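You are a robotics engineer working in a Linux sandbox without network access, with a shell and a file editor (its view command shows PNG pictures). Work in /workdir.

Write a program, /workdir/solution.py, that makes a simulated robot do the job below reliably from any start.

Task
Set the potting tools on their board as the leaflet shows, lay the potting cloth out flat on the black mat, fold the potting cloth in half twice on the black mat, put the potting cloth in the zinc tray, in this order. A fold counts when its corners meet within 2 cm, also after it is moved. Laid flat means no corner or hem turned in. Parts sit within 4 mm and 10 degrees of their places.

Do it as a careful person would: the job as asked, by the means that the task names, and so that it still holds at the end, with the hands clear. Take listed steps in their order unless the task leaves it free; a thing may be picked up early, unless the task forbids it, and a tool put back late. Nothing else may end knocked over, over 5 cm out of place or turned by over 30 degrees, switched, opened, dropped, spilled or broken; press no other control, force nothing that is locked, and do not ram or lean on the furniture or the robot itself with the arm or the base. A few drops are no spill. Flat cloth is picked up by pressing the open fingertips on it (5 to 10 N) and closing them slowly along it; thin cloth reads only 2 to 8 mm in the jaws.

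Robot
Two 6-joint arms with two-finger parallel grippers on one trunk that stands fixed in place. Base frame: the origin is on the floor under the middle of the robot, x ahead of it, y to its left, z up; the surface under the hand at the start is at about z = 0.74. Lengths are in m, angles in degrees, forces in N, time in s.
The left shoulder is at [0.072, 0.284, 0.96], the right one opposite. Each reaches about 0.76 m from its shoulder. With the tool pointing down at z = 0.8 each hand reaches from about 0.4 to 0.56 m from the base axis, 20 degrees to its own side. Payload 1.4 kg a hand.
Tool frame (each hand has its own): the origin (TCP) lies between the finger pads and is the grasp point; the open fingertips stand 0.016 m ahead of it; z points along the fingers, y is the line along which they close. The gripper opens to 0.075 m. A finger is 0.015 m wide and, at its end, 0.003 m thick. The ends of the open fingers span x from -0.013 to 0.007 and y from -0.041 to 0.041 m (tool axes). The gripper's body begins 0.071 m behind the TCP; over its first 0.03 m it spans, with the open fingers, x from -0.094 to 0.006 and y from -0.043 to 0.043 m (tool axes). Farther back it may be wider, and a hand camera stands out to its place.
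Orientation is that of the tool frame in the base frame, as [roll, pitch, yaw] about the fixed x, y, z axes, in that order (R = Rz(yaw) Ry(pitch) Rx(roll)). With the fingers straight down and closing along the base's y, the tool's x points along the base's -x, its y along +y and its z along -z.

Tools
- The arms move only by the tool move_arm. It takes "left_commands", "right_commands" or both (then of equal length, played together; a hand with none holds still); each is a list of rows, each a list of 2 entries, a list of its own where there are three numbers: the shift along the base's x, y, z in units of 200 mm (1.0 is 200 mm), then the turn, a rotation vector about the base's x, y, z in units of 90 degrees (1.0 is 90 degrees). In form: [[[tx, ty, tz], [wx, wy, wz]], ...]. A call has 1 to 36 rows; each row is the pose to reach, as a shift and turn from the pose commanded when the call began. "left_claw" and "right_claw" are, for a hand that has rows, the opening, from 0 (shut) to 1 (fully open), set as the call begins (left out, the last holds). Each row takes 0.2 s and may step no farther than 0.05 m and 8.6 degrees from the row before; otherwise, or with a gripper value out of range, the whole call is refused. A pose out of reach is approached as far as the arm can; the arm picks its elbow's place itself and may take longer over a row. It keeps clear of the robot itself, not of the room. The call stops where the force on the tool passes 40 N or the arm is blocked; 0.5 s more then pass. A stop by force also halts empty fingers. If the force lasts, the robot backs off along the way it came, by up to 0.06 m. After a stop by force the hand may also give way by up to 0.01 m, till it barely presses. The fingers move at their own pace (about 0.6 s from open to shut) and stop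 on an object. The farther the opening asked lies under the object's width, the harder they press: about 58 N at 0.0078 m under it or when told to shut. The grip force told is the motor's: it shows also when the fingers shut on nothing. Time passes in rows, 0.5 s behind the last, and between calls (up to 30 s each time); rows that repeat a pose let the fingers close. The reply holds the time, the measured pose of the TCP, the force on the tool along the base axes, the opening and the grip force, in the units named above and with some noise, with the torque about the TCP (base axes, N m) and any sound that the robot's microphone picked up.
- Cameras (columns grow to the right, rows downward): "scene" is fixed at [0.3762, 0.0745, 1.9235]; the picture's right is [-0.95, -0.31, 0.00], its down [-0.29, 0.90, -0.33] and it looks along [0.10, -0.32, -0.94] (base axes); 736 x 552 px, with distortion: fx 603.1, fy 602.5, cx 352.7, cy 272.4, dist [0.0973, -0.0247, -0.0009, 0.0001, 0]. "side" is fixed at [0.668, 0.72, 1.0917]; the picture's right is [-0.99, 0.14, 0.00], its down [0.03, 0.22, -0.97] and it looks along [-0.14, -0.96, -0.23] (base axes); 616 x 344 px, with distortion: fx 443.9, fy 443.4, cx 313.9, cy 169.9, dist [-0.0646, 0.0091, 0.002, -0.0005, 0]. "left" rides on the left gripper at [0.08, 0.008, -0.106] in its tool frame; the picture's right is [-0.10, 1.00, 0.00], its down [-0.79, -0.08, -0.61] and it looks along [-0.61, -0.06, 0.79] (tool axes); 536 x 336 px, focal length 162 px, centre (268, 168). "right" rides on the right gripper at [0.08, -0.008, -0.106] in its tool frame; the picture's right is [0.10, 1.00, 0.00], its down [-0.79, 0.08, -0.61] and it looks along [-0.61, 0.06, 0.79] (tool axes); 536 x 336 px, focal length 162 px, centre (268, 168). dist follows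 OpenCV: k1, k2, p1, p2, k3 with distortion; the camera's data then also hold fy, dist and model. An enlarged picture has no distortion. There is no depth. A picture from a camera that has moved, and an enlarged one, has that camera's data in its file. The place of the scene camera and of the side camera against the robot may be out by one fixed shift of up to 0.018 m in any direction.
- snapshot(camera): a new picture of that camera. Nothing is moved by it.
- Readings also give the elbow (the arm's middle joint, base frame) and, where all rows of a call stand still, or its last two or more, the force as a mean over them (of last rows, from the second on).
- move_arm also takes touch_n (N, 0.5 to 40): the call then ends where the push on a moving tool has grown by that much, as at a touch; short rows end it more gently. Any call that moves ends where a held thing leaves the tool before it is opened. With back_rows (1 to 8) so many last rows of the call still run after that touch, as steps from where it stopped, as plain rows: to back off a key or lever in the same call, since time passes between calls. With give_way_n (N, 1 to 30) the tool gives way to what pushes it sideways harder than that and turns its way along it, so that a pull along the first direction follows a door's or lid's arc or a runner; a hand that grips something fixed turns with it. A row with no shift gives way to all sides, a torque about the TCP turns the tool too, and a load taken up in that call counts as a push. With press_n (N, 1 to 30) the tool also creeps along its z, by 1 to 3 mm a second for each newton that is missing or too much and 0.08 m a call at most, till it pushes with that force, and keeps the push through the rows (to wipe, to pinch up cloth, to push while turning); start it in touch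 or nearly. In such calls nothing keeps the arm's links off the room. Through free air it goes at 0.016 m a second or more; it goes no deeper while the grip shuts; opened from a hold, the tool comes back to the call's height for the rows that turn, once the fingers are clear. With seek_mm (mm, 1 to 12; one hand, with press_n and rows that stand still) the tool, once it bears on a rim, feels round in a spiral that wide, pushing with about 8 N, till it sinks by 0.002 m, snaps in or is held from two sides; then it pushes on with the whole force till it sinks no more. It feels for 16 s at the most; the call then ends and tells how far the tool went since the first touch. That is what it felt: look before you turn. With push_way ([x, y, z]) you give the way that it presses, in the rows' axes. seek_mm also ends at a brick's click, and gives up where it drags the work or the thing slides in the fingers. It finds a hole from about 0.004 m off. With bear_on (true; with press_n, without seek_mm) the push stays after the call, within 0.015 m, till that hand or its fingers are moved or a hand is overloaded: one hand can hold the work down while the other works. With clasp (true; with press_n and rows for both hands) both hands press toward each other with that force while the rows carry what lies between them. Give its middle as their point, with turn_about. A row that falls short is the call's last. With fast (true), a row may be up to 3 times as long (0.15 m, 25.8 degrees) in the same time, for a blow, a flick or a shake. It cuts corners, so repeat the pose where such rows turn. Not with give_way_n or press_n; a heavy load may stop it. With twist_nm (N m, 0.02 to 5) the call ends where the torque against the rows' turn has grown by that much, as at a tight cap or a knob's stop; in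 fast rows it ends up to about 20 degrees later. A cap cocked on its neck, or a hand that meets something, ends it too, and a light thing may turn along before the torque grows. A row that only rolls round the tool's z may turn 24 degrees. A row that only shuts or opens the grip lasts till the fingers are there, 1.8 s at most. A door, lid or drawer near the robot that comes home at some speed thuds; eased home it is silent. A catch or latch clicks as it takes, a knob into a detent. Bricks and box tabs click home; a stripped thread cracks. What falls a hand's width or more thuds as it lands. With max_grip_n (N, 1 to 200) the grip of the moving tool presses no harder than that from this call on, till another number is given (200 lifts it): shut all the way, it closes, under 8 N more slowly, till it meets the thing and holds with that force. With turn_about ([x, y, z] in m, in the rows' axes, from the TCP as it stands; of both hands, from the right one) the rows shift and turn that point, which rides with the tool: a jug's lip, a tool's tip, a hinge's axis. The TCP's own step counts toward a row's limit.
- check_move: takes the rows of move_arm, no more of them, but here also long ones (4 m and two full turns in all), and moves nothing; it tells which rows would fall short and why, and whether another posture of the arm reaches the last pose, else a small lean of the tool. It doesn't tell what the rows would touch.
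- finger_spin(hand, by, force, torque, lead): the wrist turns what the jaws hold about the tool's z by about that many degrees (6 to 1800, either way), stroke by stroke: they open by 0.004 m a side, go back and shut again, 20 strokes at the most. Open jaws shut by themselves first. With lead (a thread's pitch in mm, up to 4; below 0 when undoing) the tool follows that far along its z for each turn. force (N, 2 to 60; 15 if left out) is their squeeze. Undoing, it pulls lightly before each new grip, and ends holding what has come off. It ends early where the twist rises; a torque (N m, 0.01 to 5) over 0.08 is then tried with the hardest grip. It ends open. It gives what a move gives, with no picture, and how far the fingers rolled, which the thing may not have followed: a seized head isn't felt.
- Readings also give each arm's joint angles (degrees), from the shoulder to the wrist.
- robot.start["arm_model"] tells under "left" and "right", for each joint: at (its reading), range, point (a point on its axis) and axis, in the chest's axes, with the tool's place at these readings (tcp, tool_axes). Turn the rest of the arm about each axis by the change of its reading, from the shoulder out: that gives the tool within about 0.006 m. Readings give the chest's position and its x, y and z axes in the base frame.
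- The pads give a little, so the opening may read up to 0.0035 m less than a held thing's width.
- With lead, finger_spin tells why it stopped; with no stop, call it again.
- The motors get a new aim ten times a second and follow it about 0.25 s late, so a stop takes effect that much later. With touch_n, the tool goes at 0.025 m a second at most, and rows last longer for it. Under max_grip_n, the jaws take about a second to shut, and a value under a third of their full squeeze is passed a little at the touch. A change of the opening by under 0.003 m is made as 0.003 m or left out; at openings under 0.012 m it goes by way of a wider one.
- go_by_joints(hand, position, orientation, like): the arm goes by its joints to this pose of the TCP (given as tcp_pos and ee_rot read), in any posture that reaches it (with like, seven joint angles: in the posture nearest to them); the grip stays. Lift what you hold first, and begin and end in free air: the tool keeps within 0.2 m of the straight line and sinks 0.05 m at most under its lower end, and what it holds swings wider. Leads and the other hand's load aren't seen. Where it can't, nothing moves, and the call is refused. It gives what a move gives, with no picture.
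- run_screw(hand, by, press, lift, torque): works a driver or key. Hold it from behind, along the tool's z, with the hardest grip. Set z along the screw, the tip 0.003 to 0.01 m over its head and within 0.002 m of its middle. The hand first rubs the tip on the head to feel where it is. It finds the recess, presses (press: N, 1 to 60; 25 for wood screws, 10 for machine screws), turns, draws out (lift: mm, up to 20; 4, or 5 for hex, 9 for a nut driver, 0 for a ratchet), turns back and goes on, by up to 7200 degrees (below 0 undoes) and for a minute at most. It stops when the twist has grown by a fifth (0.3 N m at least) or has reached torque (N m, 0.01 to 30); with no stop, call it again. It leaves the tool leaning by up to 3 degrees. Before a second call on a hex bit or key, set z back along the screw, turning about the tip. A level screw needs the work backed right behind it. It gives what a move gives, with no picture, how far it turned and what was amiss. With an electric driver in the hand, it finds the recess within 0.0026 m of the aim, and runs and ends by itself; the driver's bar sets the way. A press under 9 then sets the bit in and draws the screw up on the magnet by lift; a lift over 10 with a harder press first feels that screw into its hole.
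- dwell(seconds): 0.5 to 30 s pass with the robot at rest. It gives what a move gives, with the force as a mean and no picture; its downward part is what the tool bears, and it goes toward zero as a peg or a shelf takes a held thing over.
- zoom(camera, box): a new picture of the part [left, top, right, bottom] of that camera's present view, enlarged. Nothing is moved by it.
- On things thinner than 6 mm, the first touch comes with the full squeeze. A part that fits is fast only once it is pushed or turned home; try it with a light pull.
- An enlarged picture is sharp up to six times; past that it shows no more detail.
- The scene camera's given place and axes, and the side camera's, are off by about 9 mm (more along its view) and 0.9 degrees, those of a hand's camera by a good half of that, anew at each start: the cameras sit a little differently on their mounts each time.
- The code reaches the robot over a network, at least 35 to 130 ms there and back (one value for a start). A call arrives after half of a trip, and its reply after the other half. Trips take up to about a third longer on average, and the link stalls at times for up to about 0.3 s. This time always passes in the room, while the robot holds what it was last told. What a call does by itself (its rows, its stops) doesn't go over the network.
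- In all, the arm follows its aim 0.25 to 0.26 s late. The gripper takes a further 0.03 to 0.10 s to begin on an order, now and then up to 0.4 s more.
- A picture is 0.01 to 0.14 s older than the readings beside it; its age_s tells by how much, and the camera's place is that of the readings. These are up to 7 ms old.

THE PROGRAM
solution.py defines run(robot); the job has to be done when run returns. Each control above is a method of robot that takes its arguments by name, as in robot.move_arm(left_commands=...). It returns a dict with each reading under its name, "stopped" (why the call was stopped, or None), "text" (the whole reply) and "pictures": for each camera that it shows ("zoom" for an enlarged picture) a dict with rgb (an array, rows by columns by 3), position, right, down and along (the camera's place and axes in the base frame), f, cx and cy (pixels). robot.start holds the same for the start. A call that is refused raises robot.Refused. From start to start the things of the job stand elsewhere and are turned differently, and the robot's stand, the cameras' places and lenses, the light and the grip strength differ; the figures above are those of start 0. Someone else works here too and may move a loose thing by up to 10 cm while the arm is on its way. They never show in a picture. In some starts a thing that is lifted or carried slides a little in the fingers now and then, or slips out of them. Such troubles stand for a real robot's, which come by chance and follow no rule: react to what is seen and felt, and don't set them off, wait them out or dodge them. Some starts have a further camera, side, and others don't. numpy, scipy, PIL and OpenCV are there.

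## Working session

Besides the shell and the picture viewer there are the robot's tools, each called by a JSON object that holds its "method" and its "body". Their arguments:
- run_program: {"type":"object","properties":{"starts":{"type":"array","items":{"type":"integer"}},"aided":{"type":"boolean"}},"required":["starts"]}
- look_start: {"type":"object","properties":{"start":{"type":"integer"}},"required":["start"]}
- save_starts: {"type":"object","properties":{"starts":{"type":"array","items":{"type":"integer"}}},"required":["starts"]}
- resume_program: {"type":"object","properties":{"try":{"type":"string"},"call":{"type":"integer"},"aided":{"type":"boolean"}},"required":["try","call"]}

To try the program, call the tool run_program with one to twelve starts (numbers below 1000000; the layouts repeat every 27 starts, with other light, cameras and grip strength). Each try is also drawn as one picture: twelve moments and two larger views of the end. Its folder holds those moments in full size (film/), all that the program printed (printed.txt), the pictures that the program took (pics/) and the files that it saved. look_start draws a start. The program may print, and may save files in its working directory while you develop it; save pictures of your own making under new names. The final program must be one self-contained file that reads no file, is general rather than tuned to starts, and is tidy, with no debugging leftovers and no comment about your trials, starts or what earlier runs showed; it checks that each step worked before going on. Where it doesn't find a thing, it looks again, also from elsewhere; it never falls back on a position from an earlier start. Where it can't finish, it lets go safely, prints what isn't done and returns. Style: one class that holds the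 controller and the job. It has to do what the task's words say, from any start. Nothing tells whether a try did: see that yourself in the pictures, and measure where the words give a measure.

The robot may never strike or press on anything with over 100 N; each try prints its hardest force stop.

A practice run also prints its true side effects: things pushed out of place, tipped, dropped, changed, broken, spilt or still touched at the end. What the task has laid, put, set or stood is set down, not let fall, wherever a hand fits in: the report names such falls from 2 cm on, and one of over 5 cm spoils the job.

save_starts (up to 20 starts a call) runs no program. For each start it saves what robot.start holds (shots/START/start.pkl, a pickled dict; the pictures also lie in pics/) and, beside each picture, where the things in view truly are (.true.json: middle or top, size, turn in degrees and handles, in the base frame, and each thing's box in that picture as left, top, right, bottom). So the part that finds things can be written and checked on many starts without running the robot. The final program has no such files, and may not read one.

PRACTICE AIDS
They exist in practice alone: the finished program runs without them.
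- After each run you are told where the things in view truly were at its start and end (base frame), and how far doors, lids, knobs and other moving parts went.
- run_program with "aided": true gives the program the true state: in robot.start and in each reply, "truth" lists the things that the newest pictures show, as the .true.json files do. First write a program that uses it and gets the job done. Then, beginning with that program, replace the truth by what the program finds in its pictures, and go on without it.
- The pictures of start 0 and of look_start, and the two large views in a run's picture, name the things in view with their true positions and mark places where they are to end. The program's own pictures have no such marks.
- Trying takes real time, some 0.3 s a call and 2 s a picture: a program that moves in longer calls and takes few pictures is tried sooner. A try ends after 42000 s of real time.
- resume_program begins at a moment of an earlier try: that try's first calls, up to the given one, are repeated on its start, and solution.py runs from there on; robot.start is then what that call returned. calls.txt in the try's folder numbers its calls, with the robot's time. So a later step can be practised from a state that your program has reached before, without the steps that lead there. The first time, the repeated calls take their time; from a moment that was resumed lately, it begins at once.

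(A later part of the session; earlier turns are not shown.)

View /workdir/tmp/m.png

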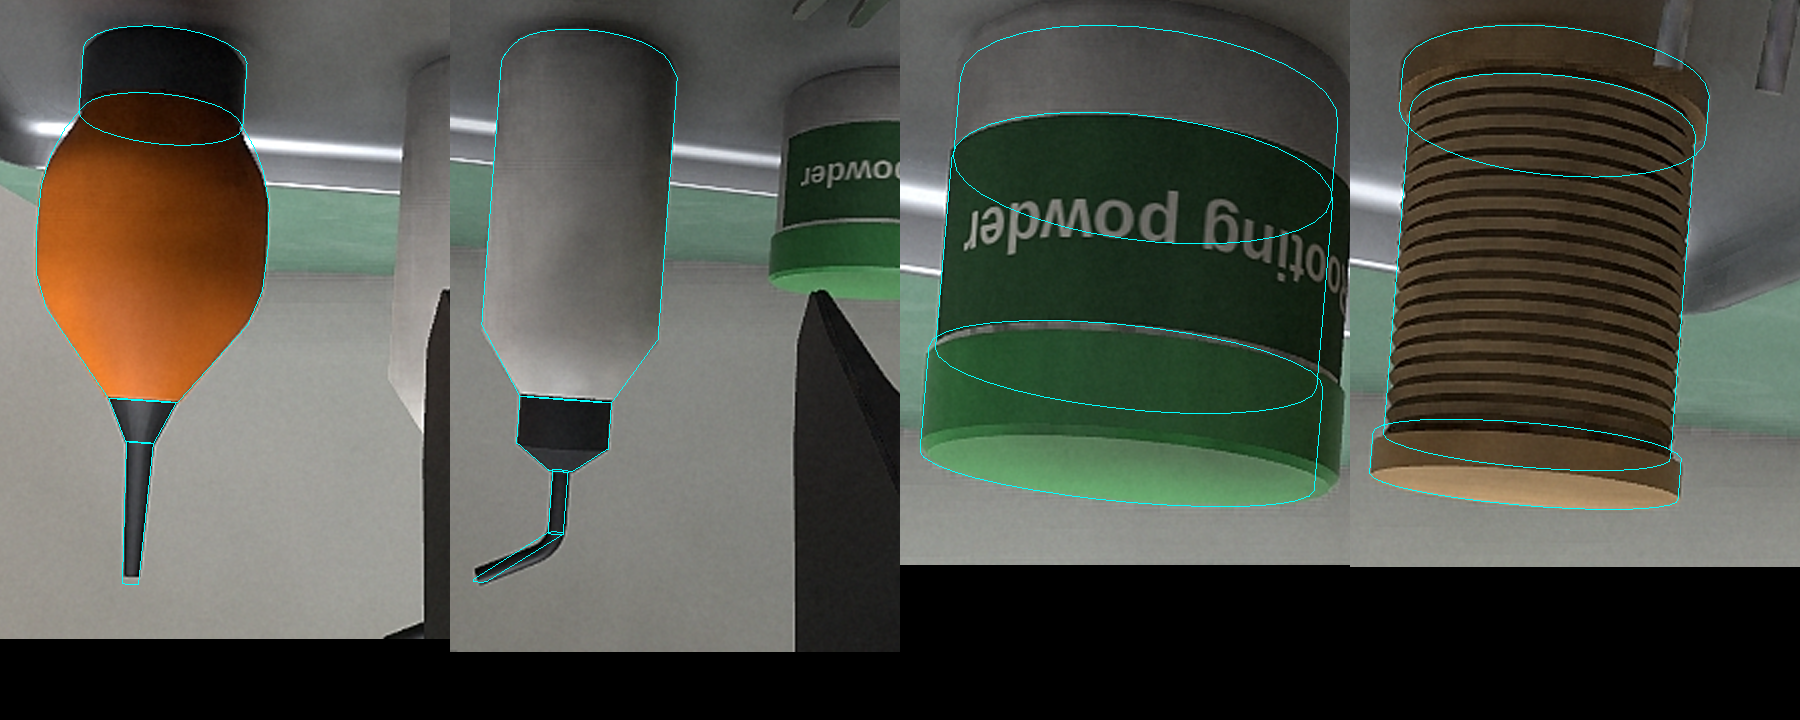

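```bash
cd /workdir; python3 - <<'E'
def sub(f,a,b):
    s=open(f).read();assert s.count(a)==1,(f,a,s.count(a));open(f,'w').write(s.replace(a,b))
f='src/f_items.py'
sub(f,'''("green", lathed([(34, 25), (47, 25)])), ("green", lathed([(10, 24.2), (34, 24.2)])), (None, lathed([(0, 24), (10, 24)]))]''',
'''("green", lathed([(34.5, 25), (45.7, 25), (47, 24)])), ("green+grey", lathed([(0, 23), (2, 24), (34.5, 24)]))]''')
sub(f,'''(82, 3), (112, 1.8)''','''(82, 3), (111, 1.7)''')
sub(f,'''SPOUT = np.vstack([lathed([(112, 2)], 6), lathed([(124, 1.8)], 6) + [0.017, 0, 0]])''','''SPOUT = np.vstack([lying(lathed([(1, 2)], 6)) + [0, 0, 0.1145], lying(lathed([(19, 1.8)], 6)) + [0, 0, 0.1235]])''')
sub(f,'''            if other is not part and (in_front or other.colour == part.colour):''','''            if other is not part and (in_front or (other.colour or "-") in part.colour):''')
s=open(f).read();a=s.index('def fit_item')
s=s[:a]+'''def fit_item(cam, item, T, spread, axes=np.eye(3), hidden=None):
    """Fits an item's pose to a picture, from three distances; the spread is of its turn and shift along the axes."""
    def moved(v):
        return nudged(T, np.r_[axes @ v[:3], axes @ v[3:]])

    def views(v):
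        return [(cam, moved(v), lambda: silhouette(cam, moved(v), item), hidden)]

    sight = apply(T, item.parts[0].points.mean(0)) - cam.T[:3, 3]
    scale = 0.001 * cam.f[0] / (sight @ cam.T[:3, 2])
    farther = np.r_[0, 0, 0, unit(sight) @ axes]
    farther *= min(0.008, 2 / norm(farther / spread))
    fit = max((fit_outlines(views, spread, [math.ceil(r * scale) for r in (1.6, 1, 0.6)], s * farther, max(0.8, 0.3 * scale))
               for s in (0, -1, 1)), key=lambda f: f.good)
    fit.pose = moved(fit.v)
    return fit


def spot_item(cam, item, T, ranges, spread, axes=np.eye(3), hidden=None):
    """Seeks an item within these ranges of turn and shift round a pose, and fits it; None if it is not there."""
    steps = np.where(np.array(ranges) > 0, [0.09, 0.09, 0.09, 0.003, 0.003, 0.004], 0)
    found, score = match_item(cam, item, poses_round(T, axes, ranges, steps), steps, axes)
    fit = fit_item(cam, item, found, np.array(spread), axes, hidden)
    fit.score = score
    return fit


def seek_item(cam, item, places):
    """Seeks an item over the places (n x 3, on the surfaces that may carry it); gives its fit, or None."""
    image = likeness(cam, item.parts[0].colour)
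    if item.parts[0].colour in ("pale", "grey"):
        size = 2 * round(0.004 * cam.f[0] / norm(places.mean(0) - cam.T[:3, 3])) + 1
        image = image * (cv2.blur(cam.image[..., 1], (size, size)) > 1.03 * cv2.blur(cam.image[..., 1], (7 * size, 7 * size)))
    places = places + item.rest * UP
    places = places[sample(image, project(cam, places + item.parts[0].points.mean(0))[None])[0] > 0.4]
    if not len(places):
        return None
    steps, spread = [0, 0, 0.14 * (not item.upright), 0.004, 0.004, 0], np.array([1e-4, 1e-4, 0.05, 0.003, 0.003, 1e-4])
    T = match_item(cam, item, level_poses(places, [0] if item.upright else np.radians(np.arange(0, 360, 8))), steps)[0]
    T = fit_item(cam, item, T, spread).pose
    turns = [slid(T, [0, 0, a]) for a in np.radians(np.arange(0, 360, 5 if item.upright else 180))]
    pointer = NS(parts=[p for p in item.parts if p.colour][-1:])
    T = max(turns, key=lambda P: outline_scores(cam, silhouette(cam, P, pointer), P[None], 0.0015)[0])
    fit = fit_item(cam, item, T, spread)
    fit.score = outline_scores(cam, silhouette(cam, fit.pose, item), fit.pose[None], 0.0015)[0]
    return fit
'''
open(f,'w').write(s)
E
cat > t28.py <<'E'
exec(open('mock.py').read())
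L=pickle.load(open('runs/009_start28/log.pkl','rb'));t=truth(28)
NAMES={'air blower':'air blower','squeeze bottle':'squeeze bottle','twine spool':'twine spool','powder tub':'sealed powder tub','white fork':'white mini fork','purple dibber':'purple mini dibber','blue brush':'blue mini brush','yellow rake':'yellow mini rake','red spade':'red mini spade'}
def true_item(it,t):
    x=t[NAMES[it.name]];T=TT(x)
    return shifted(T,[0,0,-x['size'][2]/2]) if it.upright else TT(x,x['foot_top_z'][0]+.009)@pose(p=[.039-x['size'][0]/2,0,0])
def draw(im,cam,T,it,col=(0,255,255)):
    for e in silhouette(cam,T,it,.002): dots(im,project(cam,apply(T,e.points)),col)
def dyaw(A,B): return math.degrees(wrap(heading(A[:,0])-heading(B[:,0])))
if __name__=='__main__':
  g=L['state']['gains'];cam=develop(NS(**L['tray']),g['scene']);im=cam.rgb.copy();tray=L['state']['tray']
  for it in KIT:
    t0=time.time();T0=true_item(it,t)
    f=seek_item(cam,it,apply(tray,box_grid((0,0),(.146,.131),.004)))
    print(it.name,'%.2f'%f.score,np.round((f.pose-T0)[:3,3]*1e3,1),'%.1f'%dyaw(f.pose,T0),'%.2f'%f.share,'%.1fs'%(time.time()-t0));draw(im,cam,f.pose,it)
  ims=[]
  D=pickle.load(open('runs/030_start1/log.pkl','rb'));ck=pickle.load(open('runs/022_start1/ck_41.pkl','rb'))
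  for n,z,gain,tt in [(n,z,g['right'],t) for n,c,z in L['items']]+[(n,z,ck['gains']['right'],{n:tt}) for n,z,tt in D[:4]]:
    it=next(i for i in KIT if NAMES[i.name]==n);cam=develop(NS(**z),gain);T0=true_item(it,tt);t0=time.time()
    f=spot_item(cam,it,T0,[0,0,.09*(not it.upright),.015,.015,.004],[.008,.008,.05,.006,.006,.006])
    print(n,'%.2f'%f.score,np.round((f.pose-T0)[:3,3]*1e3,1),np.round(np.degrees(f.v[:3]),1),'%.2f'%f.share,np.round(np.sqrt(np.diag(f.covariance))[3:]*1e3,2),'%.1fs'%(time.time()-t0))
    x=cam.rgb.copy();draw(x,cam,f.pose,it);u=project(cam,apply(f.pose,it.bulk));x0,y0=np.maximum(u.min(0)-12,0).astype(int);o=np.zeros((336,260,3),np.uint8);x=x[y0:y0+336,x0:x0+260];o[:x.shape[0],:x.shape[1]]=x;ims.append(o)
  save('tmp/m.png',im);save('tmp/m2.png',np.hstack([ims[4],ims[5],ims[16],ims[10],ims[11]]))
E
python3 t28.py
```

```text
air blower 0.97 [1.5 2.9 0.5] -121.7 0.93 0.1s
squeeze bottle 0.79 [-0.3  3.5  0.5] -87.5 0.81 0.1s
twine spool 1.06 [-1.   4.   0.5] -156.9 0.93 0.1s
powder tub 0.86 [-0.6  3.7  1. ] 112.4 0.83 0.1s
white fork 0.61 [ 175.4 -148.6    0.5] 89.9 0.62 0.9s
purple dibber 0.77 [-1.1  1.6  0.5] 0.3 0.76 0.1s
blue brush 0.67 [-0.1  2.1  0.5] 0.8 0.74 0.1s
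yellow rake 0.84 [-2.   2.2  0.5] 0.4 0.86 0.1s
red spade 0.79 [-2.2  2.7  0.5] -179.3 0.73 0.1s
air blower 0.96 [-1.  -1.2 -0.4] [-0.7  0.   0.3] 0.90 [0.74 0.27 0.85] 0.1s
air blower 0.97 [-2.5 -0.3 -0. ] [-0.  -0.2  0. ] 0.89 [0.64 0.51 0.89] 0.1s
squeeze bottle 0.83 [-6.   0.1  1.8] [-0.5  0.1  1.5] 0.76 [0.7  0.23 0.8 ] 0.1s
squeeze bottle 0.81 [-5.3 -2.3  1.6] [-0.2 -0.1 -0.5] 0.74 [0.59 0.61 0.89] 0.1s
sealed powder tub 0.80 [-1.9  0.9 -1.7] [-0.   0.3  0.1] 0.71 [0.88 0.24 0.83] 0.0s
sealed powder tub 0.81 [ 0.2  4.  -4.4] [-0.1  0.1  0.1] 0.56 [0.75 0.99 1.12] 0.0s
twine spool 1.05 [-3.   1.1 -1.7] [-0.2 -0.  -0.1] 0.92 [0.86 0.24 0.92] 0.0s
twine spool 0.98 [-1.1  1.9 -1.2] [-0.   0.1 -0.1] 0.88 [0.53 0.96 1.04] 0.0s
red mini spade 0.65 [-5.7 -2.7 -1.7] [ 0.  -0.   0.2] 0.95 [0.85 0.18 2.46] 0.0s
red mini spade 1.03 [-3.1  3.1 -5.1] [-0.   0.  -0.3] 0.87 [0.18 0.27 0.87] 0.0s
white mini fork 0.46 [-4.5 -0.2 -3.6] [ 0. -0. -1.] 0.90 [0.83 0.16 2.38] 0.0s
white mini fork 0.66 [-2.7  5.8 -6.9] [0.  0.  0.7] 0.48 [0.27 0.42 1.46] 0.0s
yellow mini rake 0.67 [ -1.8   2.4 -11.7] [0. 0. 0.] 0.90 [0.8  0.27 2.28] 0.0s
yellow mini rake 1.01 [-4.4  5.9 -5. ] [-0.  -0.1 -0.4] 0.95 [0.23 0.36 1.  ] 0.0s
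air blower 0.87 [-9.1 -8.  -1.2] [-0.9  0.1  0.6] 0.78 [0.61 0.27 0.19] 0.1s
squeeze bottle 0.76 [-6.9 -7.5 -1.7] [-0.6  0.2 -0.5] 0.73 [0.62 0.21 0.16] 0.1s
sealed powder tub 0.77 [ 6.4 -8.6 -4. ] [-0.2  0.4 -0.1] 0.60 [0.94 0.23 0.23] 0.0s
twine spool 1.00 [-3.7 -4.1 -3.4] [-0.3 -0.1  0.4] 0.85 [0.78 0.19 0.21] 0.0s
```

View /workdir/tmp/m2.png

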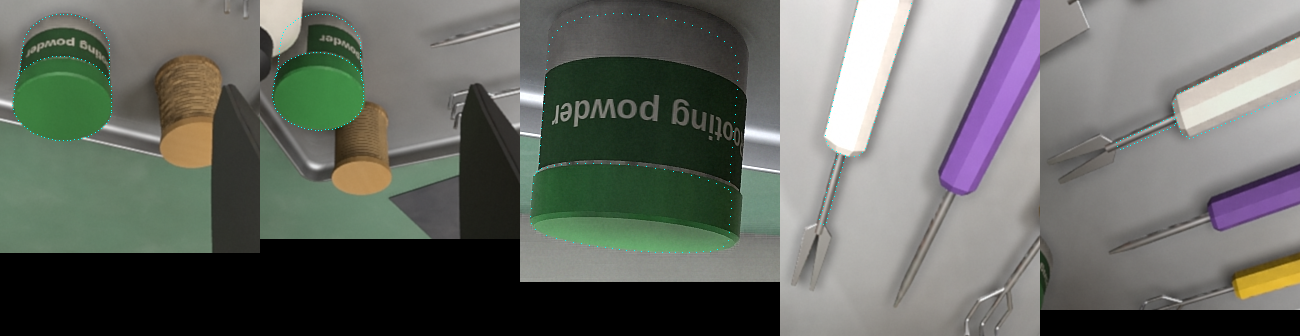

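```bash
cd /workdir; python3 - <<'E'
f='src/f_items.py'
s=open(f).read();a=s.index('def seek_item')
s=s[:a]+'''def spout_turned(cam, T):
    """A bottle's pose turned to where its spout shows as a dark line; as it is if none does."""
    turns = np.array([slid(T, [0, 0, a]) for a in np.radians(np.arange(0, 360, 4))])
    middle = project(cam, placed(turns, np.linspace(SPOUT[:6].mean(0), SPOUT[6:].mean(0), 8)[2:]))
    across = np.diff(middle[:, [0, -1]], axis=1)[..., ::-1] * [1, -1]
    across *= 0.0042 * cam.f[0] / norm(apply(T, SPOUT[0]) - cam.T[:3, 3]) / (np.linalg.norm(across, axis=2, keepdims=True) + 1e-9)
    line, *sides = (np.log(sample(cam.image, middle + s * across).mean(2) + 8) for s in (0, 1, -1))
    scores = ndimage.gaussian_filter1d(np.clip(np.minimum(*sides) - line, 0, 0.8).mean(1), 1.2, mode="wrap")
    return turns[scores.argmax()] if scores.max() > 0.2 else T


def head_turned(cam, T):
    """A tool's pose turned end for end if its shaft shows at the other end of the handle."""
    def streaks(P):
        strip = apply(P, box_grid((0.051, 0), (0.008, 0.012), 0.001)).reshape(17, -1, 3)
        return np.abs(np.diff(np.log(sample(cam.image, project(cam, strip)).mean((0, 2)) + 8))).sum()

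    return max(T, slid(T, [0, 0, math.pi]), key=streaks)


def seek_item(cam, item, places):
    """Seeks an item over the places (n x 3, on the surfaces that may carry it); gives its fit, or None."""
    colour = item.parts[0].colour
    if colour == "pale":
        size = 2 * round(0.014 * cam.f[0] / norm(places.mean(0) - cam.T[:3, 3])) + 1
        light = cv2.blur(cam.image[..., 1], (size // 6 * 2 + 1,) * 2)
        ground = cv2.morphologyEx(light, cv2.MORPH_OPEN, cv2.getStructuringElement(cv2.MORPH_ELLIPSE, (size, size)))
        cam = NS(**{**vars(cam), "maps": {colour: likeness(cam, colour) * np.clip((cam.image[..., 1] / (ground + 1) - 1.04) / 0.1, 0, 1)}})
    places = places + item.rest * UP
    places = places[sample(likeness(cam, colour), project(cam, places + item.parts[0].points.mean(0))[None])[0] > 0.4]
    if not len(places):
        return None
    steps, spread = [0, 0, 0.14 * (not item.upright), 0.004, 0.004, 0], np.array([1e-4, 1e-4, 0.05, 0.003, 0.003, 1e-4])
    T = match_item(cam, item, level_poses(places, [0] if item.upright else np.radians(np.arange(0, 180, 7.5))), steps)[0]
    T = fit_item(cam, item, T, spread).pose
    fit = fit_item(cam, item, item.pointed(cam, T), spread)
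    fit.score = outline_scores(cam, silhouette(cam, fit.pose, item), fit.pose[None], 0.0015)[0]
    return fit
'''
# the pointing rules are needed by the kit's definition
a=s.index('def spout_turned');b=s.index('def seek_item');rules=s[a:b];s=s[:a]+s[b:]
s=s.replace('def kit_item(',rules+'def kit_item(')
s=s.replace('def upright(name, well, parts, grip_height, width, force):','def upright(name, well, parts, grip_height, width, force, pointed=lambda cam, T: T):')
s=s.replace('''rest=0.0, width=width, force=force, grasps=np.array(grasps), tilts=[0.0])''','''rest=0.0, width=width, force=force,
                    grasps=np.array(grasps), tilts=[0.0], pointed=pointed)''')
s=s.replace('tilts=np.radians([0, -9, 9, -17, 17]))','tilts=np.radians([0, -9, 9, -17, 17]), pointed=head_turned)')
s=s.replace('0.055, 0.042, 10),','0.055, 0.042, 10, spout_turned),')
open(f,'w').write(s)
E
python3 t28.py | head -9
cat > t29.py <<'E'
exec(open('t28.py').read().split("if __name__")[0])
D=pickle.load(open('runs/030_start1/log.pkl','rb'));ck=pickle.load(open('runs/022_start1/ck_41.pkl','rb'));ims=[]
n,z,tt=D[2];it=KIT[3];cam=develop(NS(**z),ck['gains']['right']);T0=true_item(it,{n:tt})
for dx in range(-12,10,3):
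    f=fit_item(cam,it,shifted(T0,[dx/1e3,-.0065,-.003]),np.array([.008,.008,.05,.006,.006,.002]))
    print(dx,np.round((f.pose-T0)[:3,3]*1e3,1),f.good,outline_scores(cam,silhouette(cam,f.pose,it),f.pose[None],.0018))
x=cv2.resize(cam.rgb,None,fx=2,fy=2,interpolation=cv2.INTER_CUBIC);T=shifted(T0,[-.004,-.0062,-.0033])
for p in it.parts:
    u=convex_outline(cam,T,p)[1];cv2.polylines(x,[np.round((u*2+.5)*8).astype(np.int32)],True,(0,255,255),1,cv2.LINE_8,3)
save('tmp/m.png',x)
E
python3 t29.py
```

```text
air blower 0.98 [1.4 2.9 0.5] 103.3 0.95 0.1s
squeeze bottle 0.76 [-0.2  3.5  0.5] 0.3 0.73 0.1s
twine spool 1.06 [-1.   4.   0.5] 103.2 0.96 0.1s
powder tub 0.85 [-0.6  3.7  1. ] 102.5 0.82 0.1s
white fork 0.65 [ 175.3 -148.6    0.5] 90.1 0.55 0.3s
purple dibber 0.77 [-1.1  1.6  0.5] 0.3 0.75 0.1s
blue brush 0.67 [-0.1  2.1  0.5] 0.8 0.75 0.1s
yellow rake 0.79 [-3.8  2.6  0.5] 0.4 0.85 0.1s
red spade 0.79 [-2.2  2.7  0.5] 0.6 0.78 0.1s
-12 [-8.6 -6.6 -2.4] 54 [0.5322]
-9 [-4.2 -7.2 -2.7] 59 [0.7772]
-6 [-5.3 -7.1 -2.7] 63 [0.6449]
-3 [-5.5 -7.1 -2.7] 61 [0.6356]
0 [-1.8 -7.4 -3. ] 55 [0.7883]
3 [-1.8 -7.4 -3. ] 52 [0.7878]
6 [-2.2 -7.3 -2.8] 54 [0.7906]
9 [ 4.7 -6.5 -3.7] 50 [0.7956]
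```

View /workdir/tmp/m.png

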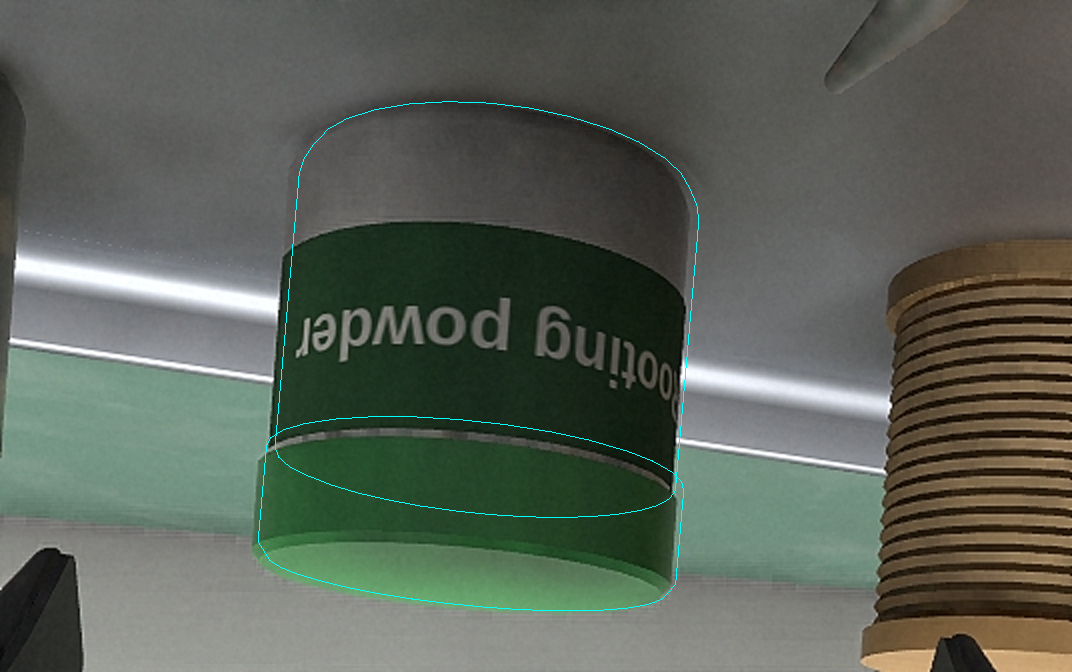

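```bash
cd /workdir; python3 - <<'E'
def sub(f,a,b):
    s=open(f).read();assert s.count(a)==1,(f,a,s.count(a));open(f,'w').write(s.replace(a,b))
f='src/f_items.py'
sub(f,'''("green", lathed([(34.5, 25), (45.7, 25), (47, 24)])), ("green+grey", lathed([(0, 23), (2, 24), (34.5, 24)]))]''',
'''("green", lathed([(36.3, 25), (46, 25), (47, 24)])), ("green+grey", lathed([(0, 23), (2, 23.8), (36.3, 24.2)]))]''')
sub(f,'''(in_front or (other.colour or "-") in part.colour):''','''(in_front or (other.colour or "-")[:5] == part.colour[:5]):''')
E
cat > t29.py <<'E'
exec(open('t28.py').read().split("if __name__")[0])
g=L['state']['gains'];cam=develop(NS(**L['tray']),g['scene']);it=KIT[4];T0=true_item(it,t)
size=2*round(.014*cam.f[0]/1.2)+1;print(size)
light = cv2.blur(cam.image[..., 1], (size // 6 * 2 + 1,) * 2)
ground = cv2.morphologyEx(light, cv2.MORPH_OPEN, cv2.getStructuringElement(cv2.MORPH_ELLIPSE, (size, size)))
m=likeness(cam,'pale') * np.clip((cam.image[..., 1] / (ground + 1) - 1.04) / 0.1, 0, 1)
save('tmp/m.png',np.hstack([m[50:530,100:620],likeness(cam,'pale')[50:530,100:620]])*255)
cam.maps['pale']=m
f=fit_item(cam,it,shifted(T0,[0,.002,0]),np.array([1e-4, 1e-4, 0.05, 0.003, 0.003, 1e-4]));print(f.share,outline_scores(cam,silhouette(cam,f.pose,it),f.pose[None],.0015))
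E
python3 t29.py
```

```text
39
0.5757575757575758 [0.7801]
```

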